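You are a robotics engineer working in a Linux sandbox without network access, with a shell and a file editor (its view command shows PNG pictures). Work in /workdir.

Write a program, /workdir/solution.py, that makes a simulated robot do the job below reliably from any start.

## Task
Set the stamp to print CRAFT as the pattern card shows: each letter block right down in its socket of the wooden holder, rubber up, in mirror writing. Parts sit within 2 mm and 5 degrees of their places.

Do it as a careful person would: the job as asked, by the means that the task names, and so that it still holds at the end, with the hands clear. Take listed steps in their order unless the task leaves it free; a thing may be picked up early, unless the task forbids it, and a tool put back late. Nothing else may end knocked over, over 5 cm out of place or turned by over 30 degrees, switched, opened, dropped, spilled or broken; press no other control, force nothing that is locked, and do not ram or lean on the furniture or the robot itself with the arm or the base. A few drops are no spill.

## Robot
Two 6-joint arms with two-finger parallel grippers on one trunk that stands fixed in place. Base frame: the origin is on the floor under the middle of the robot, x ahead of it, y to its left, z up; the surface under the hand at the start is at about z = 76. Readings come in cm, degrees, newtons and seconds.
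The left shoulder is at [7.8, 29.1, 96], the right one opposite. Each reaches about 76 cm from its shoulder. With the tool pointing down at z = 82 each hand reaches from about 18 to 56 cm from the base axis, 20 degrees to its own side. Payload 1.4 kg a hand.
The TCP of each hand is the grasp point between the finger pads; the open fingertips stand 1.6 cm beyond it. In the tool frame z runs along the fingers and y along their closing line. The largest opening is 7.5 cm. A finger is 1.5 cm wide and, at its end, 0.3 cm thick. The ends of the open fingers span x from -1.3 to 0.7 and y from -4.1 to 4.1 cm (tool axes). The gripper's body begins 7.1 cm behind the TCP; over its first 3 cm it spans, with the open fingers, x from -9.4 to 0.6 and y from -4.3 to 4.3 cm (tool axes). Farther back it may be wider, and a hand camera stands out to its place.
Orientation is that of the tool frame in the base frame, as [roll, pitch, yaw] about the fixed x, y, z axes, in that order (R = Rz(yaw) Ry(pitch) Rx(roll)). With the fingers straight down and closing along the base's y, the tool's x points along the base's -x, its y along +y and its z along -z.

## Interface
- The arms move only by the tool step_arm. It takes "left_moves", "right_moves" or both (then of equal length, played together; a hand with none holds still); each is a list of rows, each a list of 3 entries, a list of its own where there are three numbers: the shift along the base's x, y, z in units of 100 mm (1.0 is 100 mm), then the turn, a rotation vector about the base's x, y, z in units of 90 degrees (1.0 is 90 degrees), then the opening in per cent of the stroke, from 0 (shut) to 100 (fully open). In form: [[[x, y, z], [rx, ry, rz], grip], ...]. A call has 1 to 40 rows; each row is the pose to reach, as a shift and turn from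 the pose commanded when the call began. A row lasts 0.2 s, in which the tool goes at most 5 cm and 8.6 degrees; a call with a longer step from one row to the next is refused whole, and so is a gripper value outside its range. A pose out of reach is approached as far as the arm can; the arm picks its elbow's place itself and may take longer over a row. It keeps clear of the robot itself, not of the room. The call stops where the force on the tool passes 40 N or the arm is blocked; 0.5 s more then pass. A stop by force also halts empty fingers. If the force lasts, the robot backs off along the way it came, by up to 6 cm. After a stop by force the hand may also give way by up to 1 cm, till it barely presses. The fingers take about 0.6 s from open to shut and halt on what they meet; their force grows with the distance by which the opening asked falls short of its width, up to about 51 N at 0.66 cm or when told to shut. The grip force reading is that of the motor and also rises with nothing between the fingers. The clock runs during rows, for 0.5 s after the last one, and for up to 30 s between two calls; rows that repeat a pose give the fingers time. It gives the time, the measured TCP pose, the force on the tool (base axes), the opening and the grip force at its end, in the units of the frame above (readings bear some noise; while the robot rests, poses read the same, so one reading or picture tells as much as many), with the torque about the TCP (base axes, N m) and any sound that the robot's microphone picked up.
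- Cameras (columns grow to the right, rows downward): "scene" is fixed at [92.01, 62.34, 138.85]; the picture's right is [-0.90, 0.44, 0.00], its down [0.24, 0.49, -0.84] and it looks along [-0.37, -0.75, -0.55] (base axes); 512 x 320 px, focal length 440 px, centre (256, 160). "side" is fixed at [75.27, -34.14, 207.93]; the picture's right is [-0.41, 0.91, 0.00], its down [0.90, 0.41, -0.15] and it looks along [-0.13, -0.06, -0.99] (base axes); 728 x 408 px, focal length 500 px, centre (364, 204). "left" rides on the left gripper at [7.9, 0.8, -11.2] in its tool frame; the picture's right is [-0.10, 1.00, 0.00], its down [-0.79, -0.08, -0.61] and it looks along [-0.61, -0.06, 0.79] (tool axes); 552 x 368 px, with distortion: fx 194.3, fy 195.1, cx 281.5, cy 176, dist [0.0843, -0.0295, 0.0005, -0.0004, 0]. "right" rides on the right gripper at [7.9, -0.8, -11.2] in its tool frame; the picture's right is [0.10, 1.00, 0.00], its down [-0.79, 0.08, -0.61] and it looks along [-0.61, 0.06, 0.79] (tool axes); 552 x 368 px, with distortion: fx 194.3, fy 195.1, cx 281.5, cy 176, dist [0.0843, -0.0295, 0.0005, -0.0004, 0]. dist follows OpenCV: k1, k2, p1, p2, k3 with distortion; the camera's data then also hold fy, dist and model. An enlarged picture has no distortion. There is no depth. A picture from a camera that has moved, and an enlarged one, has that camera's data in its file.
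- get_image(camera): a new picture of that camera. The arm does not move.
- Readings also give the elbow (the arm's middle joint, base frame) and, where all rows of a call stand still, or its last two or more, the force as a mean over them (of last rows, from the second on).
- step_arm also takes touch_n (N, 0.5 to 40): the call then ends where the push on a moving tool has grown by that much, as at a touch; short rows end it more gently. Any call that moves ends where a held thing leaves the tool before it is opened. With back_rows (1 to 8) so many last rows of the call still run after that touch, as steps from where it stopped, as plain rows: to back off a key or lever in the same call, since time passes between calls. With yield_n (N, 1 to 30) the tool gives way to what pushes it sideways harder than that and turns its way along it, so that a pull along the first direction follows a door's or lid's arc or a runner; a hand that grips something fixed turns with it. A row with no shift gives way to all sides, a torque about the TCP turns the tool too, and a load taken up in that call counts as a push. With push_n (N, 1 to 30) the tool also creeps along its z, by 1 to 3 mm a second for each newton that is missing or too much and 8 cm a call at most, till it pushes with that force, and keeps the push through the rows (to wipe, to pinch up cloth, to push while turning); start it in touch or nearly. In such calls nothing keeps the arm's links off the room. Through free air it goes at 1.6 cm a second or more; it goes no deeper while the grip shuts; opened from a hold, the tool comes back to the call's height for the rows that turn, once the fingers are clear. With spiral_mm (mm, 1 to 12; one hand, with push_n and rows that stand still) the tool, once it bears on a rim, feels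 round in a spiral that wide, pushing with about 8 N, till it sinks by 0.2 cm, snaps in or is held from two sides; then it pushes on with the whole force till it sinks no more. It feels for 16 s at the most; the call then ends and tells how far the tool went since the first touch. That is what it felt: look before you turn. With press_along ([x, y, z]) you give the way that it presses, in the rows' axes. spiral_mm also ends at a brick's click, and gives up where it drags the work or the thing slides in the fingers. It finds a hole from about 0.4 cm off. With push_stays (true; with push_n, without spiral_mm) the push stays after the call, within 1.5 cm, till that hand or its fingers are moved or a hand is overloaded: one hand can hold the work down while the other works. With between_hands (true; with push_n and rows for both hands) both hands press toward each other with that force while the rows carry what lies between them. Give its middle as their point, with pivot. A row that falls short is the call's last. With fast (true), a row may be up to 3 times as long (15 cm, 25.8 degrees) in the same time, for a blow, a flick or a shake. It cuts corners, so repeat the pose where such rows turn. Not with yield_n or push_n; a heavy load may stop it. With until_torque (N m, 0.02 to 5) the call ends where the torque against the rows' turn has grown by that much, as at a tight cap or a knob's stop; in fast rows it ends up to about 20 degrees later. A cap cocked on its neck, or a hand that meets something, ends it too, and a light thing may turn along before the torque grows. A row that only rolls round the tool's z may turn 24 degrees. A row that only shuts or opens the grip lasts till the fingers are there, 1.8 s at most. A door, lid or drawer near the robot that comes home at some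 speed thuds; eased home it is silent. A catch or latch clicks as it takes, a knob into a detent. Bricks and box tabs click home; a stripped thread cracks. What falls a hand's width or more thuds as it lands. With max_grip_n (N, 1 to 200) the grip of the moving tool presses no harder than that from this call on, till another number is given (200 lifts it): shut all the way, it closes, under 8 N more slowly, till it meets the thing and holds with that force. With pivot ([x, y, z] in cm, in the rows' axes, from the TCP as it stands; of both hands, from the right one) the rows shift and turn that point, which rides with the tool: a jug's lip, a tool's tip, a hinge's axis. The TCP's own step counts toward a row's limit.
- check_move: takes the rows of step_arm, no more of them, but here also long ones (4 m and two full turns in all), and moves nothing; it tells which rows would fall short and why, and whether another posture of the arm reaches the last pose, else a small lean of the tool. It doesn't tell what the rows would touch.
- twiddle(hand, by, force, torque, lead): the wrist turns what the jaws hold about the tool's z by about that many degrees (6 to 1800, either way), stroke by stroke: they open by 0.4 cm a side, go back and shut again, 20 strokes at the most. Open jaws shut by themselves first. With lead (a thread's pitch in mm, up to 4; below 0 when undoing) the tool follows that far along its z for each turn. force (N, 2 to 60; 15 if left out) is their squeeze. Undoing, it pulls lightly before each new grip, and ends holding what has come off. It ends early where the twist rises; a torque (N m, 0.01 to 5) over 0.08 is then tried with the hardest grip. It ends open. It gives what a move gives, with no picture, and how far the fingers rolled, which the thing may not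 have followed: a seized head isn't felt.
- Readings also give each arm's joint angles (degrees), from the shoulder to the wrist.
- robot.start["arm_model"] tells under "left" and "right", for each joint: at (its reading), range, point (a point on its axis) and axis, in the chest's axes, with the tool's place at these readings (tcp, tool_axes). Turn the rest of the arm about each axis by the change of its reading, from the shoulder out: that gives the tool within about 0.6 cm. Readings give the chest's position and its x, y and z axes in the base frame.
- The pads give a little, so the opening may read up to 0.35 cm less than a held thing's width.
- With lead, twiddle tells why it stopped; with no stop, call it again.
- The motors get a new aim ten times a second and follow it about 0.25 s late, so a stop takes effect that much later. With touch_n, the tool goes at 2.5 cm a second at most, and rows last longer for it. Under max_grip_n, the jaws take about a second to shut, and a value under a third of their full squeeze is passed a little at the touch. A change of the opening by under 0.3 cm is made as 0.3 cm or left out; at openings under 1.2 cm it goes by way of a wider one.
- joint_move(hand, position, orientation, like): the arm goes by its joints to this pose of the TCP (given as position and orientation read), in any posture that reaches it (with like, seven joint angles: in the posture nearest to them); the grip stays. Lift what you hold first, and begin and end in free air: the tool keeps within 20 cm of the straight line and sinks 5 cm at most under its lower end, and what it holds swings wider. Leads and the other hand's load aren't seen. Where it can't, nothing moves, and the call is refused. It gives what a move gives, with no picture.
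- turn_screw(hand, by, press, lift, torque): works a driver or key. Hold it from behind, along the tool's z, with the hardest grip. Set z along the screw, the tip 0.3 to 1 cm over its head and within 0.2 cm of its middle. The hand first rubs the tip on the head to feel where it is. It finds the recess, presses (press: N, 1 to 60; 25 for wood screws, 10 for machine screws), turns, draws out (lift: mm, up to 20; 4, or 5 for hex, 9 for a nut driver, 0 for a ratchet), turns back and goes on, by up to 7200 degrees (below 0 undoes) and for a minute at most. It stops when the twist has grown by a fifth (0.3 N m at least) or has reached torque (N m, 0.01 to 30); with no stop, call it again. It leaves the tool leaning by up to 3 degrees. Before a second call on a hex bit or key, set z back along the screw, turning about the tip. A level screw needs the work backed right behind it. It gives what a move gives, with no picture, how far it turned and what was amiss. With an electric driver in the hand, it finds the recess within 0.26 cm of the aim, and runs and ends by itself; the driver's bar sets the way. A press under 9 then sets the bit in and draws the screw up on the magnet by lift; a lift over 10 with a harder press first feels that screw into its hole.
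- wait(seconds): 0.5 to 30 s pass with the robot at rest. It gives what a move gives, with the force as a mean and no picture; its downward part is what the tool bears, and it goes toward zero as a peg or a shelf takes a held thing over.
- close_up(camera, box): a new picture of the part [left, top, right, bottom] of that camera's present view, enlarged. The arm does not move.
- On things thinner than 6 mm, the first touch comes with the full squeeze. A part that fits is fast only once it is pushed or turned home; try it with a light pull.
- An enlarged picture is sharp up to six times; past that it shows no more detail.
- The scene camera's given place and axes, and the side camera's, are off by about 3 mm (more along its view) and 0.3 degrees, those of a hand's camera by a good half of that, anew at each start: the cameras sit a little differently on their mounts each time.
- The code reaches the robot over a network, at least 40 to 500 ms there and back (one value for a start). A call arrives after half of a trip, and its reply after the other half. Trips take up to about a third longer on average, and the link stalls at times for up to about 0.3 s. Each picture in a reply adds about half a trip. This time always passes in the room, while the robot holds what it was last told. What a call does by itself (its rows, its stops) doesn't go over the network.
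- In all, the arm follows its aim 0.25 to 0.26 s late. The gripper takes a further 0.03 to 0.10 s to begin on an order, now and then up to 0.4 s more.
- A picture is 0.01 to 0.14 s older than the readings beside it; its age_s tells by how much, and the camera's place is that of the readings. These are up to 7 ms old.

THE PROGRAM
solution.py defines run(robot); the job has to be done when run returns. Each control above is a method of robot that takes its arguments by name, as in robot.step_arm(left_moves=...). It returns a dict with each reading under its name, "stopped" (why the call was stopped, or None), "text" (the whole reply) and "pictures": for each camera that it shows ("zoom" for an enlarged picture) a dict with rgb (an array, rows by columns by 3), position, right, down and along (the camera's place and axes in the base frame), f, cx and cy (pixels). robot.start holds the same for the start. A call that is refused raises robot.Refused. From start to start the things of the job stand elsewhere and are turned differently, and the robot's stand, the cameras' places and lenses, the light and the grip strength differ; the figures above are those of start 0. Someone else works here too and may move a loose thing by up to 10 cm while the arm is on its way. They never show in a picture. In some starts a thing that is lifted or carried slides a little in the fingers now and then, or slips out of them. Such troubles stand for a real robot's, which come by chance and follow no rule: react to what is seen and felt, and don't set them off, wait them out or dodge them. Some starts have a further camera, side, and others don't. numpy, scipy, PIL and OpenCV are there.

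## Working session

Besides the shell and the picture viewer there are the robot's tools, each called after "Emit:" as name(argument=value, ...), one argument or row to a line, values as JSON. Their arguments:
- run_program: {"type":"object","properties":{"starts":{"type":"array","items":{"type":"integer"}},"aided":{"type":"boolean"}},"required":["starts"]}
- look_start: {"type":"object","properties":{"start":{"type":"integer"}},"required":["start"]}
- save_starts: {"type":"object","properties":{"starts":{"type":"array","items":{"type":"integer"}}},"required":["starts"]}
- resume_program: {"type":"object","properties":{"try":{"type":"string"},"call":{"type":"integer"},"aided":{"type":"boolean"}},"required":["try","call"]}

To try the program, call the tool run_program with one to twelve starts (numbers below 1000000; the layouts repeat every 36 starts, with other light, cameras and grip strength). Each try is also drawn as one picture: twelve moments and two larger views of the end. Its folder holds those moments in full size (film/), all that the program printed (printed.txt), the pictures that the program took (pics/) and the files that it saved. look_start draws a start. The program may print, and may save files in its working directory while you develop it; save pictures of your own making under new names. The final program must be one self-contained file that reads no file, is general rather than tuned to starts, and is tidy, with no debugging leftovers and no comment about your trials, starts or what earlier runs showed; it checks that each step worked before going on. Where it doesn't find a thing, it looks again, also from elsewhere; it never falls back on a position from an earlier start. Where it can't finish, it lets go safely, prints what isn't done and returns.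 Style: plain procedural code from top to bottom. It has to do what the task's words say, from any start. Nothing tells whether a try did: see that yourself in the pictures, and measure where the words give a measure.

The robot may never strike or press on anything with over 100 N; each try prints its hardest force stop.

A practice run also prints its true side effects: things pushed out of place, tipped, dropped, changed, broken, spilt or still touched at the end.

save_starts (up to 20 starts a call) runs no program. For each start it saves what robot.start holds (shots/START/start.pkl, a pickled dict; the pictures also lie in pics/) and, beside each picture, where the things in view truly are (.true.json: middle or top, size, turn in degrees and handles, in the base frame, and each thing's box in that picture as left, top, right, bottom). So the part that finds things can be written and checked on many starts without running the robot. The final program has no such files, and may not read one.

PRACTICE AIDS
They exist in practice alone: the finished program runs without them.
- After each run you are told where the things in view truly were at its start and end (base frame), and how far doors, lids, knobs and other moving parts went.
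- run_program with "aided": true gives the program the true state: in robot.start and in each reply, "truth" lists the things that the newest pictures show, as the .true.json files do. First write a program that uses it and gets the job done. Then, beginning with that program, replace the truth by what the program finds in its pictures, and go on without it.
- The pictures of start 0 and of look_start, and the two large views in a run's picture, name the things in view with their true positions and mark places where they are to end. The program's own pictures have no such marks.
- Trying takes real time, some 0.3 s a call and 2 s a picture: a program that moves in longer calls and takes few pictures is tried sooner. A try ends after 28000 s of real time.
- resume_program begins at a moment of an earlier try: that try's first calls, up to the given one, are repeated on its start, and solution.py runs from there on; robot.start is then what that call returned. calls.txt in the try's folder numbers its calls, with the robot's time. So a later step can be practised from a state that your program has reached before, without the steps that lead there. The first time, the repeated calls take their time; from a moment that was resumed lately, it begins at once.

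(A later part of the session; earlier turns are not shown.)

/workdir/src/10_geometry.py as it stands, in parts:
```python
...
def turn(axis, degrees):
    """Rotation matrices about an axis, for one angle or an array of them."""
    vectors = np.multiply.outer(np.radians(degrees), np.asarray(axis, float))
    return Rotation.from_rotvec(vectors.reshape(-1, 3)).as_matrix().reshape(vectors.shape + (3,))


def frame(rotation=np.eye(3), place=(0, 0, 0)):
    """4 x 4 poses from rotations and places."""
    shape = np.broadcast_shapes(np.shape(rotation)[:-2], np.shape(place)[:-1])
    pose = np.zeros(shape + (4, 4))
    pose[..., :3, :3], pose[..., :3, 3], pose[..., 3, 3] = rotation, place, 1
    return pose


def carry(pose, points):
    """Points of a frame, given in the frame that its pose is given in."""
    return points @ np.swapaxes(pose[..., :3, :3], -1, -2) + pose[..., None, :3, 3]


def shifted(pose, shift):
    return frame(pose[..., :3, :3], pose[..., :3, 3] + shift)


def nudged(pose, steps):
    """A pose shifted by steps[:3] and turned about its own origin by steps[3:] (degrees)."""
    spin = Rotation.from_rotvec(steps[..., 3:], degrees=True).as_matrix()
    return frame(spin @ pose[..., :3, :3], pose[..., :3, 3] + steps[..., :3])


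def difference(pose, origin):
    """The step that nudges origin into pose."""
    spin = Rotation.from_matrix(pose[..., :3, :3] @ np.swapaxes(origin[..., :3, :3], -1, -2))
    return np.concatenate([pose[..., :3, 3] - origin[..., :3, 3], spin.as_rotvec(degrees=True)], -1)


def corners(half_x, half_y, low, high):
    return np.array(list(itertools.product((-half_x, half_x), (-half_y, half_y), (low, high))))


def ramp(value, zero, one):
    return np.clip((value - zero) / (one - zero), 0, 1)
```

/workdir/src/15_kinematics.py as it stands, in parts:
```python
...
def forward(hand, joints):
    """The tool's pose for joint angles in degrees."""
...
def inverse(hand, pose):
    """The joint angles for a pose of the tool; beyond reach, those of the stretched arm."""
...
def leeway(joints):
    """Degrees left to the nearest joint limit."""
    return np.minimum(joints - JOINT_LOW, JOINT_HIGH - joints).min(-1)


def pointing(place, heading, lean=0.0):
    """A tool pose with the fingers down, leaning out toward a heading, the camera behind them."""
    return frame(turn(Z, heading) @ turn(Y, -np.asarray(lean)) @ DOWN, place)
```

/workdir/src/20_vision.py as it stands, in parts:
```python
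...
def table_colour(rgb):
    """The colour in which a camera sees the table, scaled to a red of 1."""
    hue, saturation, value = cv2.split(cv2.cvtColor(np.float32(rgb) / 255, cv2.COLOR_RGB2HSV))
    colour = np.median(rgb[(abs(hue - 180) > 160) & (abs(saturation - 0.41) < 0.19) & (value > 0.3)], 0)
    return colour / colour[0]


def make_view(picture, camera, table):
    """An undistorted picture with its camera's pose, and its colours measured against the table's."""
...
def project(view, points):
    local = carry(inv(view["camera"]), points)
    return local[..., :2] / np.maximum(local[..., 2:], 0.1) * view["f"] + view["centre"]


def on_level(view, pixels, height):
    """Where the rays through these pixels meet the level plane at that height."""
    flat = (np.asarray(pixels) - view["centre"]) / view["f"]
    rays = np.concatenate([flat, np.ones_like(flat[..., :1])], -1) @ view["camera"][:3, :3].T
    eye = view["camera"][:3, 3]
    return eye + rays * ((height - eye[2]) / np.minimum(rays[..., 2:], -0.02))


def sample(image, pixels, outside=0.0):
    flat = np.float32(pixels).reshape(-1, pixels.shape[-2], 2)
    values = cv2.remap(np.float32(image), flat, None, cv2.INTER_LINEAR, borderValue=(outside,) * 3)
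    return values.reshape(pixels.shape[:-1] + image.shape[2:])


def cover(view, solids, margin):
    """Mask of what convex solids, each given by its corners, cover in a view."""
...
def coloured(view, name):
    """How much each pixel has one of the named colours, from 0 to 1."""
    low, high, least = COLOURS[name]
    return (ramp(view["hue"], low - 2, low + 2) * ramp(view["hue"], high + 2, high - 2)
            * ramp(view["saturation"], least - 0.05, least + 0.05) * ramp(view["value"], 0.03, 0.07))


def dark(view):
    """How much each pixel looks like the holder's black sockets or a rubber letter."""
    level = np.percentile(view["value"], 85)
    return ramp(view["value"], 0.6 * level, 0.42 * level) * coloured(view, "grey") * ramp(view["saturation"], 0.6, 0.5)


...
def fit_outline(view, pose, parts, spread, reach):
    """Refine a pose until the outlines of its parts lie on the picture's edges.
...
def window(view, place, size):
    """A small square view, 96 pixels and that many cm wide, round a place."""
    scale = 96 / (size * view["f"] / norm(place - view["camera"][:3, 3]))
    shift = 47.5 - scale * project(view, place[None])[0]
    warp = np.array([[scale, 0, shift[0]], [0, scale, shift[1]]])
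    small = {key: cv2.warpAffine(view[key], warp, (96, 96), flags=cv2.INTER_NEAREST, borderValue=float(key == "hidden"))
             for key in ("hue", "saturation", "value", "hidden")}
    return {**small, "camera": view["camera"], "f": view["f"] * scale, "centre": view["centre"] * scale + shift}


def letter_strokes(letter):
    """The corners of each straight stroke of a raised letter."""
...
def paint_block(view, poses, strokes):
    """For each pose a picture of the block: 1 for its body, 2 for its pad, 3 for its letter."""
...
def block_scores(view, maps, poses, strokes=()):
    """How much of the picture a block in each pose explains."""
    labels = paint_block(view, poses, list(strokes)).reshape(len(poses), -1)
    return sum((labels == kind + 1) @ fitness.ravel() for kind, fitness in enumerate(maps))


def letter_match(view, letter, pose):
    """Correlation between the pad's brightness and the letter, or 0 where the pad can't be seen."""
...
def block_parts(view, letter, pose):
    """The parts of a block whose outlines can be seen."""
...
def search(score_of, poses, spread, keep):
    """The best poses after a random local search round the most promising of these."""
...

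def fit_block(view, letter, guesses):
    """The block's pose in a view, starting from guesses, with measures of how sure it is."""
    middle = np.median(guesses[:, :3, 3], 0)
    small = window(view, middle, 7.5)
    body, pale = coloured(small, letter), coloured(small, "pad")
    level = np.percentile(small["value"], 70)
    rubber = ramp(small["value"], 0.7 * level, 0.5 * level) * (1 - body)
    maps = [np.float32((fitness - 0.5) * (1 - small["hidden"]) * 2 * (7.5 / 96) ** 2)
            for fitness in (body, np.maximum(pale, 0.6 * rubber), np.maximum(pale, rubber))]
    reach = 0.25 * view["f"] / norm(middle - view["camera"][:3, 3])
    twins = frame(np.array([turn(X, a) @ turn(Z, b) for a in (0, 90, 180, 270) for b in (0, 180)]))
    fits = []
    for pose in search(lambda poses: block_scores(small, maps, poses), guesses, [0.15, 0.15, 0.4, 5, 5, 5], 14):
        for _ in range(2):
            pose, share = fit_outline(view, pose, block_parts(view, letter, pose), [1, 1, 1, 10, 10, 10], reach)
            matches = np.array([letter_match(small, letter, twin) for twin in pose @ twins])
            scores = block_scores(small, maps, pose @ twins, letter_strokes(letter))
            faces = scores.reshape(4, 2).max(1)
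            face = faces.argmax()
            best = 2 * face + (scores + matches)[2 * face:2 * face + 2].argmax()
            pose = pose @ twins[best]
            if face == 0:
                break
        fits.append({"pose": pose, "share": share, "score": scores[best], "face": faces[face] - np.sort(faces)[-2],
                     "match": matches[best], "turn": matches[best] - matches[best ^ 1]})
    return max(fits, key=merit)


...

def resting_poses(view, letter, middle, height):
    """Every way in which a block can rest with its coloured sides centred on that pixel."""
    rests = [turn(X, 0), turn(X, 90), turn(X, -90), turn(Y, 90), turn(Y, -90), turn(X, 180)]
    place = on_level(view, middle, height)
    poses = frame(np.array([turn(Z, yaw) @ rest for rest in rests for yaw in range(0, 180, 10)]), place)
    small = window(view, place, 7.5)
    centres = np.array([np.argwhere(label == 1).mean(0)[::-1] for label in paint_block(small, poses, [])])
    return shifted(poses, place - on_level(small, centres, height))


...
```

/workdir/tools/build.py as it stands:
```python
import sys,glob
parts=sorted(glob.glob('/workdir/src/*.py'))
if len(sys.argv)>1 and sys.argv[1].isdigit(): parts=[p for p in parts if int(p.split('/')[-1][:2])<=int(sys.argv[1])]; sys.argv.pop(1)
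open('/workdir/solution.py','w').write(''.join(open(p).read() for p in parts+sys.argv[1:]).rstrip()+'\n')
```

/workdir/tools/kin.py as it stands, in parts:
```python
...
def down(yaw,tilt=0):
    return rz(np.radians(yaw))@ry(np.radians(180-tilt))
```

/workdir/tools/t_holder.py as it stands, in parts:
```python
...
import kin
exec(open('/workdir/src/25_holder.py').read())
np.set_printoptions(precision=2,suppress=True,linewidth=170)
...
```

View /workdir/out/a.png

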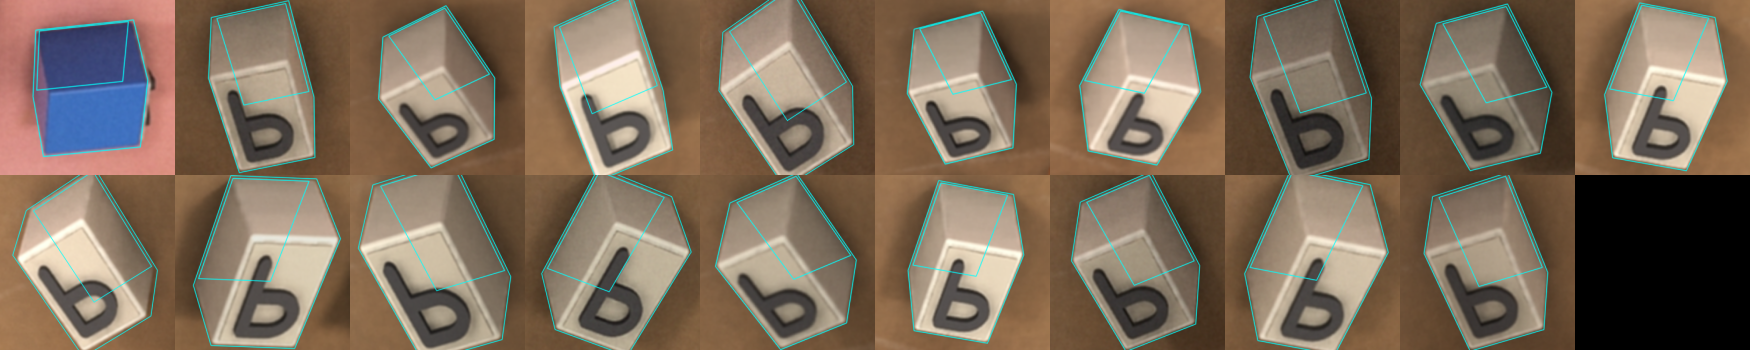

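```bash
cd /workdir && cat > src/00_head.py <<'E'
"""Set the letter blocks C, R, A, F, T into the stamp's holder, in mirror writing.

Lengths are in cm and angles in degrees; poses are 4 x 4 matrices in the base frame. A block's
frame has x across its letter, y up along it and z out of its rubber. The holder's frame lies in
the middle of its rim, with x along the sockets and y away from the robot.
"""
import itertools

import cv2
import numpy as np
from numpy.linalg import inv, norm
from scipy.optimize import least_squares
from scipy.spatial.transform import Rotation

X, Y, Z = np.eye(3)
WORD = "CRAFT"
SPARE_LETTERS = "EP"

# The table, the blocks, the holder and the pattern card.
TABLE = 76.0
TABLE_TINT = np.float32([1.0, 0.63, 0.57])
BODY = np.array([1.1, 1.4, 1.4])
EDGE_RADIUS = 0.08
PAD = np.array([0.98, 1.28, 1.52])
LETTER_TOP = 1.67
PITCH = 2.76
RIM = 3.1
SOCKET_DEPTH = 1.1
CARD = np.array([10.0, 4.8, 11.1])
# Measured against the table's colour: hue from, hue to, least saturation.
COLOURS = {"C": (-10, 14, 0.27), "R": (54, 92, 0.46), "A": (212, 231, 0.36), "F": (113, 150, 0.28),
           "T": (27, 46, 0.45), "E": (234, 265, 0.27), "P": (150, 200, 0.17),
           "pad": (152, 196, 0.17), "grey": (140, 240, 0.08)}
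# The strokes of the letters as they stand on the rubber.
GLYPHS = {
    "C": [[(-0.55, 0.58), (-0.3, 0.8), (0, 0.85), (0.3, 0.7), (0.52, 0.35), (0.57, 0), (0.52, -0.35), (0.3, -0.7),
           (0, -0.85), (-0.3, -0.8), (-0.55, -0.58)]],
    "R": [[(0.58, -0.85), (0.58, 0.85), (-0.1, 0.85), (-0.45, 0.7), (-0.58, 0.4), (-0.45, 0.1), (-0.1, -0.03),
           (0.58, -0.03)], [(-0.05, -0.05), (-0.58, -0.85)]],
    "A": [[(-0.6, -0.85), (0, 0.85), (0.6, -0.85)], [(-0.38, -0.28), (0.38, -0.28)]],
    "F": [[(0.56, -0.85), (0.56, 0.85), (-0.6, 0.85)], [(0.56, 0), (-0.33, 0)]],
    "T": [[(-0.6, 0.85), (0.6, 0.85)], [(0, 0.85), (0, -0.85)]],
    "E": [[(-0.6, -0.85), (0.56, -0.85), (0.56, 0.85), (-0.6, 0.85)], [(0.56, 0), (-0.33, 0)]],
    "P": [[(0.58, -0.85), (0.58, 0.85), (-0.1, 0.85), (-0.45, 0.7), (-0.58, 0.4), (-0.45, 0.1), (-0.1, -0.03),
           (0.58, -0.03)]],
}

# The arms. Joints in order: swing, shoulder, elbow, wrist pitch, wrist side, roll.
BASES = {"left": np.array([6.0, 30.0, 96.0]), "right": np.array([6.0, -30.0, 96.0])}
UPPER_ARM, FOREARM, WRIST, TOOL = np.array([[0, 0, 26.4], [24.5, 0, 6], [0, 0, -7.4], [4.4, 0, 16.63]])
DOWN = np.diag([-1.0, 1.0, -1.0])
JOINT_LOW = np.array([-145, -85, -70, -175, -85, -116])
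JOINT_HIGH = np.array([145, 115, 82, -3, 85, 116])
ENCODER_ERROR = np.array([0.7, 0.6, 0.8, 2.2, 1.1, 2.3])
FRICTION = np.array([0.33, 1.2, 0.85, 0.6, 0.62, 0.47])
ALL_JOINTS, WRIST_JOINTS, SHOULDER = np.array([[1, 1, 1, 1, 1, 1], [0, 0, 0, 1, 1, 1], [0, 1, 0, 0, 0, 0]])
STROKE = 7.5
FINGERTIP = np.array([0.15, 0, 1.6])
# Cuts through a finger: z, least x, greatest x, thickness.
FINGER = np.array([(1.6, -0.2, 0.55, 0.22), (-1.0, -1.3, 0.7, 0.7), (-3.8, -2.6, 0.7, 1.75), (-7.1, -4.0, 0.7, 2.3)])
HOVER = 5.0
FINGER_ROOM = 1.6


E
cat >> src/10_geometry.py <<'E'

def angle_between(pose, other):
    return norm(difference(pose, other)[..., 3:], axis=-1)


def lattice(xs, ys, zs):
    return np.array(list(itertools.product(xs, ys, zs)), float)


E
python3 - <<'E'
s=open('/workdir/src/10_geometry.py').read()
s=s.replace('''def corners(half_x, half_y, low, high):
    return np.array(list(itertools.product((-half_x, half_x), (-half_y, half_y), (low, high))))


def ramp(value, zero, one):
    return np.clip((value - zero) / (one - zero), 0, 1)
''','')
s=s.replace('\n\n\n\n\n','\n\n\n').replace('\n\n\n\n','\n\n\n')
s+='''def corners(half_x, half_y, low, high):
    return lattice((-half_x, half_x), (-half_y, half_y), (low, high))


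def ramp(value, zero, one):
    return np.clip((value - zero) / (one - zero), 0, 1)


BODY_CORNERS = corners(BODY[0], BODY[1], -BODY[2], BODY[2])
PAD_CORNERS = corners(PAD[0], PAD[1], BODY[2], PAD[2])
WALLS = corners(2.5 * PITCH, 1.68, -SOCKET_DEPTH, 0)
PLATE = corners(2.5 * PITCH, 1.83, -1.34, -SOCKET_DEPTH)
FRONT_WALL = lattice((-2.5 * PITCH, 2.5 * PITCH), (-1.83, -BODY[1]), (-RIM, 0))
# The six ways in which a block can rest, and the turns that leave its body's shape as it is.
RESTS = np.array([turn(X, 0), turn(X, 90), turn(X, -90), turn(Y, 90), turn(Y, -90), turn(X, 180)])
TWINS = frame(np.array([turn(X, a) @ turn(Z, b) for a in (0, 90, 180, 270) for b in (0, 180)]))


'''
open('/workdir/src/10_geometry.py','w').write(s)

s=open('/workdir/src/20_vision.py').read()
a=s.index('def fit_block'); b=s.index('def resting_poses')
s=s[:a]+'''def fit_block(view, letter, guesses, expected=None):
    """The block's pose in a view, starting from guesses, with measures of how sure it is.

    Where the picture doesn't tell on which side the rubber is, the expected pose decides.
    """
    middle = np.median(guesses[:, :3, 3], 0)
    small = window(view, middle, 7.5)
    rubber, pale = dark(small), coloured(small, "pad")
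    maps = [np.float32((fitness - 0.5) * (1 - small["hidden"]) * 2 * (7.5 / 96) ** 2)
            for fitness in (coloured(small, letter) * (1 - rubber), np.maximum(pale, 0.6 * rubber),
                            np.maximum(0.8 * pale, rubber))]
    reach = 0.25 * view["f"] / norm(middle - view["camera"][:3, 3])
    fits = []
    for pose in search(lambda poses: block_scores(small, maps, poses), guesses, [0.15, 0.15, 0.4, 5, 5, 5], 14):
        for _ in range(2):
            pose, share = fit_outline(view, pose, block_parts(view, letter, pose), [1, 1, 1, 10, 10, 10], reach)
            twins = pose @ TWINS
            matches = np.array([letter_match(small, letter, twin) for twin in twins])
            scores = block_scores(small, maps, twins, letter_strokes(letter))
            if expected is not None:
                scores += 0.4 * (angle_between(twins, expected) < 45)
            faces = scores.reshape(4, 2).max(1)
            face = faces.argmax()
            best = 2 * face + (scores + matches)[2 * face:2 * face + 2].argmax()
            pose = twins[best]
            if face == 0:
                break
        fits.append({"pose": pose, "share": share, "merit": scores[best] + 3 * share + 2 * matches[best],
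                     "sure": faces[face] - np.sort(faces)[-2], "match": matches[best], "score": scores[best]})
    return max(fits, key=lambda fit: fit["merit"])


'''+s[b:]
a=s.index('def resting_poses')
s=s[:a]+'''def resting_poses(view, middle):
    """Every way in which a block can rest with its coloured sides centred on that pixel."""
    place = on_level(view, middle, TABLE + 1.8)
    poses = frame(turn(Z, np.arange(0, 180, 10))[:, None] @ RESTS, place).reshape(-1, 4, 4)
    small = window(view, place, 7.5)
    centres = np.array([np.argwhere(label == 1).mean(0)[::-1] for label in paint_block(small, poses, [])])
    return shifted(poses, place - on_level(small, centres, TABLE + 1.8))


def patches(view, letter):
    """The middles of the patches of a block's colour that are about as large as a block."""
    mask = (coloured(view, letter) > 0.5) & (view["hidden"] == 0)
    _, _, stats, middles = cv2.connectedComponentsWithStats(np.uint8(mask))
    places = on_level(view, middles, TABLE + 1.8)
    scale = (places - view["camera"][:3, 3]) @ view["camera"][:3, 2] / view["f"]
    areas = stats[:, cv2.CC_STAT_AREA] * scale ** 2
    likely = (areas > 0.6) & (areas < 40) & (stats[:, 2:4].max(1) * scale < 9) & on_table(places)
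    return [middles[i] for i in np.argsort(-areas) if i > 0 and likely[i]]


def on_table(places):
    return (abs(places[..., :2] - [48, 0]) < [32, 48]).all(-1)


def find_block(view, letter, expected=None):
    """The best fit of a letter's block anywhere in a close view, or None."""
    fits = [fit_block(view, letter, resting_poses(view, middle), expected) for middle in patches(view, letter)[:3]]
    fits = [fit for fit in fits if fit["share"] > 0.55 and fit["score"] > 3.5]
    return max(fits, key=lambda fit: fit["merit"], default=None)


def levelled(view, letter, pose):
    """The pose refitted with one face level, if it is nearly so."""
    up = pose[:3, abs(pose[2, :3]).argmax()]
    tilt = np.degrees(np.cross(up * np.sign(up[2]), Z))
    if norm(tilt) > 8:
        return pose
    pose = nudged(pose, np.concatenate([np.zeros(3), tilt]))
    return fit_outline(view, pose, block_parts(view, letter, pose), [1, 1, 1, 0.1, 0.1, 10], 4)[0]


'''
s=s.replace('''    small = {key: cv2.warpAffine(view[key], warp, (96, 96), flags=cv2.INTER_NEAREST, borderValue=float(key == "hidden"))
             for key in ("hue", "saturation", "value", "hidden")}''','''    small = {key: cv2.warpAffine(view[key], warp, (96, 96), flags=cv2.INTER_NEAREST, borderValue=border)
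             for key, border in (("hue", 0), ("saturation", 0), ("value", 0), ("hidden", 1))}''')
open('/workdir/src/20_vision.py','w').write(s)
E
cat > src/25_holder.py <<'E'
# ---------------------------------------------------------------- holder and card

def socket(letter):
    """The pose, in the holder's frame, of a letter's block when it is right down."""
    return frame(place=[(2 - WORD.index(letter)) * PITCH, 0, BODY[2] - SOCKET_DEPTH])


def agreement(view, marks):
    """A score for poses of a thing, from groups of its points, each with a map of what should be seen there."""
    marks = [(fitness * (1 - view["hidden"]), points) for fitness, points in marks]
    return lambda poses: sum(sample(fitness, project(view, carry(poses, points))).mean(1) for fitness, points in marks)


def holder_score(view, seated):
    along = np.linspace(-2.35, 2.35, 15) * PITCH
    black = dark(view)
    inside = np.maximum.reduce([black] + [coloured(view, name) for name in seated + ["pad"] * bool(seated)])
    marks = [(0.8 * (inside - 0.5), lattice(along, (-1.3, 0, 1.3), [0])),
             (0.4 * (black - 0.5), lattice(along, [-1.6], [-0.5])),
             (0.4 * (0.5 - black), lattice((-8.1, 8.1), np.linspace(-1.5, 1.5, 8), [0])),
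             (0.4 * (0.5 - black), lattice(along, (-2.9, 2.9), [-1.3]))]
    marks += [(0.3 * (coloured(view, letter) - 0.3), carry(socket(letter), lattice((-0.6, 0.6), [-1.4], (0.2, 0.9))))
              for letter in seated]
    return agreement(view, marks)


def holder_parts(view, pose, seated):
    """The parts of the holder, and the pads of the blocks seated in it, whose outlines can be seen."""
    blocks = [carry(socket(letter), corners(BODY[0], BODY[1], SOCKET_DEPTH - BODY[2], LETTER_TOP)) for letter in seated]
    black, inset = dark(view), [0.99, 0.97, 1]
    return [(WALLS, 0, black, blocks + [PLATE * inset]), (PLATE, 0, black, blocks + [WALLS * inset])]


def fit_holder(view, guesses, seated):
    """The holder's pose in a view, starting from guesses, or None."""
    score_of = holder_score(view, seated)
    fits = []
    for pose in search(score_of, guesses, [0.4, 0.4, 0.4, 0.5, 0.5, 3], 8)[:3]:
        parts = holder_parts(view, pose, seated)
        for reach in np.array([0.5, 0.25]) * view["f"] / norm(pose[:3, 3] - view["camera"][:3, 3]):
            pose, share = fit_outline(view, pose, parts, [2, 2, 2, 3, 3, 10], reach)
        if share > 0.7:
            fits.append((share + score_of(pose[None])[0], pose))
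    return max(fits, key=lambda fit: fit[0])[1] if fits else None


def holder_guesses(view):
    """Poses of the holder on each dark patch of a view."""
    places = on_level(view, np.argwhere((dark(view) > 0.5) & (view["hidden"] == 0))[:, ::-1], TABLE + RIM - 0.5)
    places = np.unique(np.round(places[on_table(places), :2] / 0.8), axis=0) * 0.8
    places = np.column_stack([places, np.full(len(places), TABLE + RIM)])[::len(places) // 800 + 1]
    return frame(turn(Z, np.arange(-175, 0, 7))[:, None], places).reshape(-1, 4, 4)


def find_card(view):
    """The pose of the middle of the card's foot in a wide view, or None."""
    def face(across, shares):
        return np.array([(x, (share - 1) * CARD[1], share * CARD[2]) for x in across for share in shares])

    pale = coloured(view, "pad") * (1 - dark(view))
    marks = [(pale - 0.5, np.vstack([face(np.linspace(-9, 9, 10), (0.04, 0.34)), face((-9.5, 9.5), (0.2, 0.5, 0.7, 0.9))])),
             (0.5 - pale, np.vstack([face((-11, 11), (0.05, 0.3, 0.6, 0.9)), face(np.linspace(-9, 9, 7), [-0.1])]))]
    marks += [(0.3 * cv2.dilate(coloured(view, letter), np.ones((5, 5))),
               face((2 - i) * 3.45 + np.array([-1.2, 1.2]), (0.5, 0.6, 0.7))) for i, letter in enumerate(WORD)]
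    score_of = agreement(view, marks)
    places = lattice(np.arange(26, 70, 2), np.arange(-60, 60, 2), [TABLE])
    guesses = frame(turn(Z, np.arange(-140, -35, 10))[:, None], places).reshape(-1, 4, 4)
    poses = search(score_of, guesses, [1, 1, 0, 0, 0, 4], 10)
    return poses[0] if score_of(poses[:1])[0] > 1.1 else None


E
cat > src/30_motion.py <<'E'
# ---------------------------------------------------------------- moving an arm

class Trouble(Exception):
    """A step didn't work out."""


def camera_pose(picture):
    axes = np.column_stack([picture["right"], picture["down"], picture["along"]])
    return frame(Rotation.from_matrix(axes).as_matrix(), picture["position"])


def make_arm(robot, hand):
    """An arm's state. Its true joint angles are the ones read plus the offsets."""
    picture = robot.start["pictures"][hand]
    arm = {"robot": robot, "hand": hand, "offsets": np.zeros(6), "bias": np.zeros(6), "held": None,
           "lens": picture, "table": table_colour(picture["rgb"])}
    take_readings(arm, robot.start)
    arm.update(command=arm["read"], grip=min(arm["opening"], STROKE), mount=inv(tool(arm)) @ camera_pose(picture))
    return arm


def take_readings(arm, reply):
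    hand = arm["hand"]
    rotation = Rotation.from_euler("xyz", reply[hand + "_orientation"], degrees=True).as_matrix()
    arm.update(read=inverse(hand, frame(rotation, reply[hand + "_position"])), opening=reply[hand + "_opening"])


def joints(arm):
    return arm["read"] + arm["offsets"]


def aimed(arm):
    return arm["command"] + arm["offsets"] - arm["bias"]


def tool(arm):
    return forward(arm["hand"], joints(arm))


def send(arm, commands, grips):
    """Play joint commands and openings, one a row."""
    hand = arm["hand"]
    for first in range(0, len(commands), 40):
        part = slice(first, first + 40)
        steps = difference(forward(hand, commands[part]), forward(hand, arm["command"]))
        rows = [[list(step[:3] / 10), list(step[3:] / 90), 100 * grip / STROKE] for step, grip in zip(steps, grips[part])]
        reply = arm["robot"].step_arm(**{hand + "_moves": rows})
        take_readings(arm, reply)
        arm["command"] = commands[part][-1]
        if reply["stopped"]:
            arm["command"] = arm["read"]
            raise Trouble("the %s arm was stopped: %s" % (hand, reply["stopped"]))


def play(arm, aims, pace=0.7):
    """Lead the joints through these aims, at that share of the greatest speed."""
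    commands = [arm["command"]]
    for command in np.clip(np.array(aims) - arm["offsets"] + arm["bias"], JOINT_LOW, JOINT_HIGH):
        poses = forward(arm["hand"], np.linspace(commands[-1], command, 11))
        step = difference(poses[1:], poses[:-1])
        rows = 10 * max(norm(step[:, :3], axis=1).max() / 5, norm(step[:, 3:], axis=1).max() / 8.6,
                        abs(command - commands[-1]).max() / 86) / pace
        commands += list(np.linspace(commands[-1], command, int(rows) + 2)[1:])
    send(arm, np.array(commands[1:]), np.full(len(commands) - 1, arm["grip"]))


def set_grip(arm, opening, rows=2):
    grips = np.linspace(arm["opening"], opening, rows + 1)[1:]
    arm["grip"] = opening
    send(arm, np.tile(arm["command"], (rows + 1, 1)), np.clip(np.append(grips, opening), 0, STROKE))


def drive(arm, goal, pace=0.25, which=ALL_JOINTS):
    """Move some joints straight to a goal, aiming ahead by what friction holds each one back."""
    start = joints(arm)
    lead = FRICTION * np.clip((goal - start) / 0.4, -1, 1)
    play(arm, np.where(which, [start + 0.8 * lead] + [goal + lead] * 3, aimed(arm)), pace)


def reach(arm, pose, tolerance=np.inf):
    """Take the tool a short way to a pose, and correct it until it is that near."""
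    for _ in range(4):
        drive(arm, inverse(arm["hand"], pose))
        if norm(tool(arm)[:3, 3] - pose[:3, 3]) < tolerance:
            break


def settle(arm, goal, which=ALL_JOINTS):
    """Bring some joints exactly to a goal, by a fading wobble that frees them from friction."""
    sizes = np.linspace(2.1, 0.7, 10) * (-1) ** np.arange(10)
    wobble = np.repeat(np.outer(sizes, [0.48, 1.2, -0.95, 0.66, 0.62, 0.58]), 2, 0)
    play(arm, np.where(which, goal + np.vstack([wobble, np.zeros((2, 6))]), aimed(arm)), 0.98)
    arm["bias"] = arm["bias"] + 0.5 * which * np.clip(goal - joints(arm), -1.5, 1.5)


def lift(arm, height=HOVER):
    reach(arm, shifted(tool(arm), height * Z))


E
cat > src/35_plan.py <<'E'
# ---------------------------------------------------------------- keeping clear

def gripper_points():
    """Points on the hand in the tool frame, and the share of the opening by which each moves along y."""
    heights = np.concatenate([np.linspace(1.6, -2, 7), np.linspace(-3, -7, 4)])
    cuts = zip(heights, *(np.interp(-heights, -FINGER[:, 0], FINGER[:, k]) for k in (1, 2, 3)))
    finger = np.vstack([lattice(np.linspace(back, front, 3), [thick], [z]) for z, back, front, thick in cuts])
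    housing = np.vstack([lattice(np.linspace(-10, 1, 5), np.linspace(-5, 5, 5), [-6.6]),
                         lattice((-10.5, -4.5, 1.5), (-5.8, 5.8), (-9, -12)), lattice([-10.5], [0], (-10, -14, -18)),
                         lattice((6, 10.2), (-3, 0, 3), (-9.3, -13))])
    return np.vstack([finger, finger * [1, -1, 1], housing]), np.repeat([0.5, -0.5, 0], [len(finger)] * 2 + [len(housing)])


def obstacles(world, skip):
    """Boxes round the known things, each as its pose and its half sizes."""
    boxes = [(pose @ frame(place=0.14 * Z), BODY + 0.14 * Z) for letter, pose in world["blocks"].items() if letter != skip]
    if world["holder"] is not None:
        boxes.append((shifted(world["holder"], -RIM / 2 * Z), [7.3, 2.2, RIM / 2]))
    if world["card"] is not None:
        boxes += [(shifted(world["card"], CARD[2] * (1 - share) / 2 * Z), CARD * [1, share + 0.25, (1 - share) / 2])
                  for share in (0, 0.25, 0.5, 0.75)]
    return boxes


def clearance(world, tools, openings, skip=None, held=None):
    """For each pose of the tool, how near the hand and what it holds come to the table or a thing."""
    points, slides = gripper_points()
    if held is not None:
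        block = carry(held, lattice((-1, 0, 1), (-1, 0, 1), (-1, 1)) * BODY)
        points, slides = np.vstack([points, block]), np.append(slides, np.zeros(len(block)))
    points = carry(tools, points + np.multiply.outer(np.multiply.outer(openings, slides), Y))
    gaps = points[..., 2] - TABLE + 0.3
    for pose, half in obstacles(world, skip):
        near = (points[..., 2] < pose[2, 3] + max(half) + 3) & (abs(points[..., 0] - pose[0, 3]) < norm(half) + 3)
        outside = abs(carry(inv(pose), points[near])) - half
        gaps[near] = np.minimum(gaps[near], norm(np.maximum(outside, 0), axis=1) + np.minimum(outside.max(1), 0))
    return gaps.min(-1)


def tool_costs(world, arm, tools, openings, skip):
    """How awkward each pose of the tool is; infinite if it, or the way up from it, is barred."""
    shape, tools = tools.shape[:-2], tools.reshape(-1, 4, 4)
    lean = np.degrees(np.arccos(np.clip(-tools[:, 2, 2], -1, 1)))
    chosen = np.flatnonzero(lean < 62)
    angles = inverse(arm["hand"], np.array([tools[chosen], shifted(tools[chosen], HOVER * Z)]))
    room = np.minimum(leeway(angles), leeway(angles - arm["offsets"])).min(0)
    chosen, room = chosen[room > 2], room[room > 2]
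    gap = clearance(world, tools[chosen], np.broadcast_to(openings, shape).ravel()[chosen], skip)
    costs = np.full(len(tools), np.inf)
    costs[chosen] = np.where(gap > 0, (lean[chosen] / 40) ** 2 + ramp(room, 14, 2) + 5 * ramp(gap, 1.1, 0) ** 2, np.inf)
    return costs.reshape(shape)


def travel(world, arm, goal):
    """Take an arm to these joint angles, as high as is needed to pass over everything."""
    for other in world["arms"]:
        if other is not arm:
            park(world, other)
    start = joints(arm)
    letter, held = arm["held"] or (None, None)
    for rise in np.outer([0, 3, 6, 10, 15, 21, 28], SHOULDER):
        path = forward(arm["hand"], np.linspace(start - rise, goal - rise, 40))
        if clearance(world, path, arm["opening"], letter, held).min() > 2.5:
            break
    lead = FRICTION * np.clip((goal - start) / 0.4, -1, 1)
    if rise.any():
        lead[1] = FRICTION[1]
    play(arm, [start - rise, goal - rise] + [goal + lead] * 4)


def park(world, arm):
    """Put an arm up and out of the other one's way."""
    side = np.sign(BASES[arm["hand"]][1])
    goal = inverse(arm["hand"], pointing([25, 38 * side, 100], 20 * side, 5))
    if abs(goal - joints(arm)).max() > 10:
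        travel({**world, "arms": []}, arm, goal)


# ---------------------------------------------------------------- planning grasps

def grasp_poses():
    """Poses of the tool in a block's frame: four ways to lay the jaws on its sides, every 10 degrees round."""
    rotations = turn(Z, [0, 90, 180, 270])[:, None] @ DOWN @ turn(Y, np.arange(0, 360, 10))
    return frame(rotations, -rotations @ FINGERTIP)


def opening_for(tools, block):
    """The opening that leaves the fingers room on both sides of a block."""
    return 2 * abs(np.einsum("...i,...ij->...j", tools[..., :3, 1], block[..., :3, :3])) @ BODY + FINGER_ROOM


def free_spots(world, letter):
    """Some places on the bare table with much room round them, within reach."""
    room = cv2.distanceTransform(np.uint8(world["free"]), cv2.DIST_L2, 5).ravel() * CELL
    for pose, half in obstacles(world, letter):
        room = np.minimum(room, norm(np.maximum(abs(carry(inv(pose), CELLS)) - half, 0), axis=1))
    ranges = np.array([norm(CELLS[:, :2] - base[:2], axis=1) for base in BASES.values()])
    merit = np.minimum(room, 7) - 0.25 * np.maximum(ranges.max(0) - 42, 0)
    merit[(room < 3.2) | (ranges.min(0) < 24) | (ranges.min(0) > 52)] = -np.inf
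    spots = []
    while len(spots) < 10 and merit.max() > -np.inf:
        spots.append(CELLS[merit.argmax()])
        merit[norm(CELLS - spots[-1], axis=1) < 6] = -np.inf
    return np.reshape(spots, (-1, 3))


def socket_costs(world, arm, letter, grasps):
    """How awkward it is to set a block into its socket with each of these grasps."""
    tools = shifted(world["holder"] @ socket(letter) @ grasps, 1.5 * Z)
    square = (abs(grasps[..., 0, 1]) > 0.99) & (grasps[..., 2, 2] < -0.72) & (grasps[..., 1, 0] < 0)
    lean = np.degrees(np.arcsin(np.clip(grasps[..., 1, 2], -1, 1)))
    costs = tool_costs({**world, "blocks": {}}, arm, tools, 2 * BODY[0] - 0.6, letter)
    costs += np.where(leeway(inverse(arm["hand"], shifted(tools, -2 * Z)) - arm["offsets"]) > 2, 0, np.inf)
    return np.where(square, costs + ((lean - 5) / 18) ** 2, np.inf)


def make_plan(world, letter):
    """The cost of getting a block into its socket, from each grasp and from each rest on a free spot.

    Putting it down and taking it anew hands it to the other arm, turns it, or rolls it over.
    """
    grasps = grasp_poses()
    heights = np.outer(abs(RESTS[:, 2]) @ BODY + [0, 0, 0, 0, 0, LETTER_TOP - BODY[2]], Z)
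    rests = frame(turn(Z, np.arange(0, 360, 20))[:, None] @ RESTS, free_spots(world, letter)[:, None, None] + heights)
    rests = rests.reshape(-1, 4, 4)
    tools = rests[:, None, None] @ grasps
    steps = [tool_costs(world, arm, tools, opening_for(grasps, np.eye(4)), letter) for arm in world["arms"]]
    from_grasp = [socket_costs(world, arm, letter, grasps) for arm in world["arms"]]
    for _ in range(4):
        from_rest = REGRASP + np.min([(step + cost).min((1, 2)) for step, cost in zip(steps, from_grasp)], 0)
        for i, step in enumerate(steps):
            put = (step + from_rest[:, None, None]).min(0, initial=np.inf)
            tipped = [np.roll(put, tip // 10, 1) + tipping_cost(tip) for tip in TIPS]
            from_grasp[i] = np.min([from_grasp[i]] + tipped, 0)
    return {"from_grasp": from_grasp, "rests": rests, "from_rest": from_rest}


def tipping_cost(tip):
    return (tip / 17) ** 2


def choose_grasp(world, plan, letter):
    """The arm, the pose of its tool and the opening with which to take a block."""
    block = world["blocks"][letter]
    askew = np.array([0, -14, 14, -28, 28, -40, 40])
    tools = frame(turn(Z, askew) @ block[:3, :3], block[:3, 3])[:, None, None] @ grasp_poses()
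    openings = opening_for(tools, block)
    costs = []
    for arm, onward in zip(world["arms"], plan["from_grasp"]):
        cost = tool_costs(world, arm, tools, openings, letter) + onward + 2 * np.sqrt(abs(askew))[:, None, None]
        costs.append(cost + 0.7 * ramp(angle_between(tools.reshape(-1, 4, 4), tool(arm)), 0, 25).reshape(cost.shape))
    best = np.unravel_index(np.argmin(costs), np.shape(costs))
    if np.isinf(np.min(costs)):
        raise Trouble("no way to take block " + letter)
    print("  grasp", letter, world["arms"][best[0]]["hand"], "askew", askew[best[1]], "k", best[2], "phi", best[3] * 10, "cost %.1f" % np.min(costs), "lean %.0f" % np.degrees(np.arccos(-tools[best[1:]][2, 2])), inverse(world["arms"][best[0]]["hand"], tools[best[1:]]))  # DEBUG
    return world["arms"][best[0]], tools[best[1:]], openings[best[1:]]


def choose_rest(world, plan, arm):
    """The cost of the best way to put the held block down, and the pose of the tool for it."""
    letter, held = arm["held"]
    tools = plan["rests"][:, None] @ inv(held)
    pivot = frame(place=held[:3, 3])
    tools = tools @ pivot @ frame(turn(Y, TIPS)) @ inv(pivot)
    tools = shifted(tools, (TABLE - carry(tools @ held, BODY_CORNERS)[..., 2].min(-1))[..., None] * Z)
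    costs = tool_costs(world, arm, tools, arm["opening"] + FINGER_ROOM, letter)
    costs += plan["from_rest"][:, None] + tipping_cost(TIPS)
    best = np.unravel_index(costs.argmin(), costs.shape)
    print("  rest", plan["rests"][best[0]][:3, 3], "up", plan["rests"][best[0]][2, :3], "tip", TIPS[best[1]], "cost %.1f" % costs.min(), "lean %.0f" % np.degrees(np.arccos(-tools[best][2, 2])), inverse(arm["hand"], tools[best]))  # DEBUG
    return costs[best], tools[best], plan["rests"][best[0]]


E
python3 - <<'E'
s=open('/workdir/src/00_head.py').read()
s=s.rstrip()+'''
REGRASP = 3.0
TIPS = np.array([-20, -10, 0, 10, 20])


'''
open('/workdir/src/00_head.py','w').write(s)
s=open('/workdir/src/10_geometry.py').read()
s=s.rstrip()+'''
# A grid on the table.
CELL, GRID = 0.5, (110, 180)
CELLS = lattice(12 + CELL * np.arange(GRID[0]), CELL * np.arange(GRID[1]) - 45, [TABLE])


'''
open('/workdir/src/10_geometry.py','w').write(s)
E
cat src/10_geometry.py | tail -45
```

```text
def shifted(pose, shift):
    return frame(pose[..., :3, :3], pose[..., :3, 3] + shift)


def nudged(pose, steps):
    """A pose shifted by steps[:3] and turned about its own origin by steps[3:] (degrees)."""
    spin = Rotation.from_rotvec(steps[..., 3:], degrees=True).as_matrix()
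    return frame(spin @ pose[..., :3, :3], pose[..., :3, 3] + steps[..., :3])


def difference(pose, origin):
    """The step that nudges origin into pose."""
    spin = Rotation.from_matrix(pose[..., :3, :3] @ np.swapaxes(origin[..., :3, :3], -1, -2))
    return np.concatenate([pose[..., :3, 3] - origin[..., :3, 3], spin.as_rotvec(degrees=True)], -1)


def angle_between(pose, other):
    return norm(difference(pose, other)[..., 3:], axis=-1)


def lattice(xs, ys, zs):
    return np.array(list(itertools.product(xs, ys, zs)), float)


def corners(half_x, half_y, low, high):
    return lattice((-half_x, half_x), (-half_y, half_y), (low, high))


def ramp(value, zero, one):
    return np.clip((value - zero) / (one - zero), 0, 1)


BODY_CORNERS = corners(BODY[0], BODY[1], -BODY[2], BODY[2])
PAD_CORNERS = corners(PAD[0], PAD[1], BODY[2], PAD[2])
WALLS = corners(2.5 * PITCH, 1.68, -SOCKET_DEPTH, 0)
PLATE = corners(2.5 * PITCH, 1.83, -1.34, -SOCKET_DEPTH)
FRONT_WALL = lattice((-2.5 * PITCH, 2.5 * PITCH), (-1.83, -BODY[1]), (-RIM, 0))
# The six ways in which a block can rest, and the turns that leave its body's shape as it is.
RESTS = np.array([turn(X, 0), turn(X, 90), turn(X, -90), turn(Y, 90), turn(Y, -90), turn(X, 180)])
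TWINS = frame(np.array([turn(X, a) @ turn(Z, b) for a in (0, 90, 180, 270) for b in (0, 180)]))
# A grid on the table.
CELL, GRID = 0.5, (110, 180)
CELLS = lattice(12 + CELL * np.arange(GRID[0]), CELL * np.arange(GRID[1]) - 45, [TABLE])
```

```bash
cd /workdir && python3 - <<'E'
s=open('/workdir/src/10_geometry.py').read()
s=s.replace('''    spin = Rotation.from_matrix(pose[..., :3, :3] @ np.swapaxes(origin[..., :3, :3], -1, -2))
    return np.concatenate([pose[..., :3, 3] - origin[..., :3, 3], spin.as_rotvec(degrees=True)], -1)
''','''    shift = pose[..., :3, 3] - origin[..., :3, 3]
    spin = Rotation.from_matrix((pose[..., :3, :3] @ np.swapaxes(origin[..., :3, :3], -1, -2)).reshape(-1, 3, 3))
    return np.concatenate([shift, spin.as_rotvec(degrees=True).reshape(shift.shape)], -1)
''')
open('/workdir/src/10_geometry.py','w').write(s)
s=open('/workdir/src/35_plan.py').read()
s=s.replace("angle_between(tools.reshape(-1, 4, 4), tool(arm)), 0, 25).reshape(cost.shape))","angle_between(tools, tool(arm)), 0, 25))")
s=s.replace('''    boxes = [(pose @ frame(place=0.14 * Z), BODY + 0.14 * Z) for letter, pose in world["blocks"].items() if letter != skip]
''','''    blocks = [pose for letter, pose in world["blocks"].items() if letter != skip]
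    blocks += [world["holder"] @ socket(letter) for letter in world["seated"]]
    boxes = [(pose @ frame(place=0.14 * Z), BODY + 0.14 * Z) for pose in blocks]
''').replace('{**world, "blocks": {}}','{**world, "seated": []}')
open('/workdir/src/35_plan.py','w').write(s)
s=open('/workdir/src/25_holder.py').read()
s=s.replace('''        if share > 0.7:
''','''        ends = project(view, carry(pose, lattice((-7.3, -6.6, 6.6, 7.3), [-1.68], [-0.5])))
        wrong = (abs(sample(dark(view), ends) - [0, 1, 1, 0]) > 0.7) & (sample(view["hidden"], ends) < 0.5)
        if share > 0.7 and not wrong.any():
''')
s=s.replace("def holder_parts(view, pose, seated):\n    \"\"\"The parts of the holder, and the pads of the blocks seated in it, whose outlines can be seen.\"\"\"","def holder_parts(view, seated):\n    \"\"\"The holder's black parts, each covered by the other and by the blocks seated in it.\"\"\"")
s=s.replace("        parts = holder_parts(view, pose, seated)\n","").replace("    score_of = holder_score(view, seated)\n    fits = []\n","    if len(guesses) == 0:\n        return None\n    score_of, parts, fits = holder_score(view, seated), holder_parts(view, seated), []\n")
open('/workdir/src/25_holder.py','w').write(s)
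E
cat > src/40_look.py <<'E'
# ---------------------------------------------------------------- looking

def hand_solids(opening):
    """The hand as convex solids in the tool frame."""
    solids = [lattice((-9.4, 0.7), (-4.8, 4.8), (-5.9, -15))]
    for side in (-1, 1):
        cuts = [lattice((back, front), side * (opening / 2 + np.array([0, thick])), [z]) for z, back, front, thick in FINGER]
        solids += [np.vstack(pair) for pair in zip(cuts, cuts[1:])]
    return solids


def hide(view, solids, margin):
    """The view with what these solids cover, and that many cm round them, marked as hidden."""
    distance = norm(np.mean(solids[-1], 0) - view["camera"][:3, 3])
    return {**view, "hidden": view["hidden"] | cover(view, solids, int(margin * view["f"] / distance))}


def look(arm, place=None, width=None):
    """A view from the hand's camera: all that it sees, or a part about that wide round a place."""
    lens, hand = arm["lens"], arm["hand"]
    middle = half = np.array(lens["rgb"].shape[1::-1]) / 2
    if place is not None:
        local = carry(inv(tool(arm) @ arm["mount"]), place[None])[0]
        flat = local[:2] / max(local[2], 1)
        spread = np.polyval([lens["dist"][1], lens["dist"][0], 1], min(flat @ flat, 2))
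        part = half / np.clip(2 * half[0] * local[2] / (width * lens["f"]), 1, 6)
        middle = np.clip([lens["cx"], lens["cy"]] + lens["f"] * spread * flat, part, 2 * half - part)
        half = part
    box = [int(round(edge)) for edge in np.concatenate([middle - half, middle + half])]
    picture = arm["robot"].close_up(camera=hand, box=box)["pictures"]["zoom"]
    arm["read"] = inverse(hand, camera_pose(picture) @ inv(arm["mount"]))
    view = make_view(picture, tool(arm) @ arm["mount"], arm["table"])
    solids = hand_solids(arm["opening"]) + ([carry(arm["held"][1], BODY_CORNERS * [1, 1, 1.15])] if arm["held"] else [])
    return hide(view, [carry(tool(arm), solid) for solid in solids], 0.3)


def view_from(world, arm, place, roll, distance):
    """Bring the camera to about that distance from a place, with the hand rolled aside by that angle."""
    heading = np.degrees(np.arctan2(*(place - BASES[arm["hand"]])[1::-1]))
    rotations = turn(Z, heading) @ turn(Y, -np.arange(0, 55, 6))[:, None] @ turn(Z, roll) @ DOWN
    further = np.arange(0, 45, 4)
    targets = arm["mount"][:3, 3] + np.outer(distance + further, turn(Y, -18) @ Z)
    tools = frame(rotations, place - (rotations @ targets[..., None])[..., 0])
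    costs = tool_costs(world, arm, tools, arm["opening"], None) + further / 8
    costs[clearance(world, tools, arm["opening"]) < 2.5] = np.inf
    if np.isinf(costs.min()):
        return False
    travel(world, arm, inverse(arm["hand"], tools[np.unravel_index(costs.argmin(), costs.shape)]))
    return True


def see_holder(world, arm, anywhere):
    """Find the holder from where the arm is, near its known place or anywhere. True if it was found."""
    rough = world["holder"]
    if anywhere:
        view = look(arm)
        guesses = holder_guesses(view)
        if len(guesses) == 0:
            return False
        rough = search(holder_score(view, world["seated"]), guesses, [0.4, 0.4, 0.3, 0, 0, 3], 10)[0]
    view = look(arm, rough[:3, 3], 21)
    pose = fit_holder(view, np.tile(rough, (8, 1, 1)), world["seated"])
    print("  holder", None if pose is None else difference(pose, frame(turn(Z, -90))))  # DEBUG
    if pose is not None:
        world["holder"] = pose
    return pose is not None


def card_face(world):
    return carry(world["card"], np.vstack([corners(CARD[0], CARD[1], 0, 0), corners(CARD[0], 0, 0, CARD[2])]))


def see_blocks(world, arm, letters):
    """Look over all that the arm's camera sees for these blocks, the card and the bare table."""
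    view = look(arm)
    if world["card"] is None:
        world["card"] = find_card(view)
    if world["card"] is not None:
        view = hide(view, [card_face(world)], 1.0)
    bare = (view["saturation"] < 0.17) & (view["value"] > 0.12) & (view["hidden"] == 0)
    world["free"] |= sample(bare, project(view, CELLS.reshape(GRID + (3,)))) > 0.5
    found = {}
    for letter in letters:
        for middle in patches(view, letter)[:5]:
            place = on_level(view, middle, TABLE + 1.8)
            if any(norm(place - fit["pose"][:3, 3]) < 2.5 for fit in found.values()):
                continue
            close = look(arm, place, 12)
            fit = find_block(close, letter, world["blocks"].get(letter))
            print("  saw", letter, place, fit and {k: np.round(v[:3, 3] if k == "pose" else v, 2).tolist() for k, v in fit.items()})  # DEBUG
            if fit and abs(fit["pose"][2, 3] - TABLE - 2.5) < 3.5 and (letter not in found or fit["merit"] > found[letter]["merit"]):
                found[letter] = {**fit, "pose": levelled(close, letter, fit["pose"])}
                if fit["match"] > 0.6:
                    break
    return found


def lookouts(arm):
    """Joint angles from which an arm sees its half of the table, the most telling first."""
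    side = np.sign(BASES[arm["hand"]][1])
    places = [(33, 13, 110, -10, 20), (30, 12, 100, -10, 0), (30, 26, 105, 5, 10), (38, 2, 104, -35, 15)]
    return [inverse(arm["hand"], pointing([x, side * y, z], side * heading, lean)) for x, y, z, heading, lean in places]


def calibrate(world, arm):
    """Find the offsets of an arm's joint readings from three views of the holder."""
    hand, known = arm["hand"], world["holder"]
    for goal in lookouts(arm):
        travel(world, arm, goal)
        if not see_holder(world, arm, True):
            continue
        sights = [(arm["read"], inv(tool(arm)) @ world["holder"])]
        for roll in (40, -40, 0):
            if view_from(world, arm, world["holder"][:3, 3], roll, 25) and see_holder(world, arm, True):
                sights.append((arm["read"], inv(tool(arm)) @ world["holder"]))
        readings, seen = (np.array(column) for column in zip(*sights))
        spread = np.outer(norm(seen[:, :3, 3], axis=1) + 15, [1, 1, 1.7, 0, 0, 0]) / 200 + [0, 0, 0, 1.2, 1.2, 0.5]

        def holder_at(values):
            return frame(turn(Z, values[8]), [values[6], values[7], TABLE + RIM])

        def errors(values):
            misfit = difference(forward(hand, readings + values[:6]) @ seen, holder_at(values)) / spread
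            tie = [] if known is None else np.tanh(difference(holder_at(values), known) / 0.6)
            return np.concatenate([misfit.ravel(), values[:6] / ENCODER_ERROR, tie])

        first = difference(world["holder"], np.eye(4))
        result = least_squares(errors, np.concatenate([arm["offsets"], first[[0, 1, 5]]]))
        print("calibrated", hand, len(sights), result.x, abs(result.fun).max())  # DEBUG
        if len(sights) >= 3 and abs(result.fun).max() < 5:
            arm["offsets"], world["holder"] = result.x[:6], holder_at(result.x)
            return
    raise Trouble("the holder can't be made out")


def survey(world, wanted):
    """Look for blocks from one lookout after the other, till each of them is recognised."""
    best = {}
    for number in range(4):
        for arm in world["arms"]:
            unsure = [letter for letter in wanted if letter not in best or best[letter]["match"] < 0.6]
            if number < 2 and (unsure or world["card"] is None) or set(wanted) - set(best):
                travel(world, arm, lookouts(arm)[number])
                for letter, fit in see_blocks(world, arm, unsure).items():
                    if letter not in best or fit["merit"] + fit["sure"] > best[letter]["merit"] + best[letter]["sure"]:
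                        best[letter] = fit
                        world["blocks"][letter] = fit["pose"]


E
cat > dev/survey.py <<'E'
import pickle
def run(robot):
    np.set_printoptions(precision=2,suppress=True,linewidth=170)
    arms=[make_arm(robot,h) for h in ("right","left")]
    world={"arms":arms,"blocks":{},"holder":None,"card":None,"seated":[],"free":np.zeros(GRID,bool)}
    for arm in arms: set_grip(arm,0)
    for arm in arms: calibrate(world,arm)
    survey(world,list(WORD+SPARE_LETTERS))
    print(world['card'],world['holder'])
    pickle.dump({**world,'arms':[{k:v for k,v in a.items() if k!='robot'} for a in arms]},open('world.pkl','wb'))
    play(arms[1],[inverse('left',pointing([30,22,104],-60,25))]*3)
    play(arms[0],[inverse('right',pointing([38,4,88],25,0))]*5)
    set_grip(arms[1],7.5)
    v=look(arms[1],tool(arms[0])[:3,3]+3*Z,26); v['tool']=tool(arms[0]); pickle.dump({k:v[k] for k in('camera','f','centre','tool')},open('side.pkl','wb'))
E
python3 tools/build.py 40 dev/survey.py && python3 -c "import solution"
```

```text
(no output)
```

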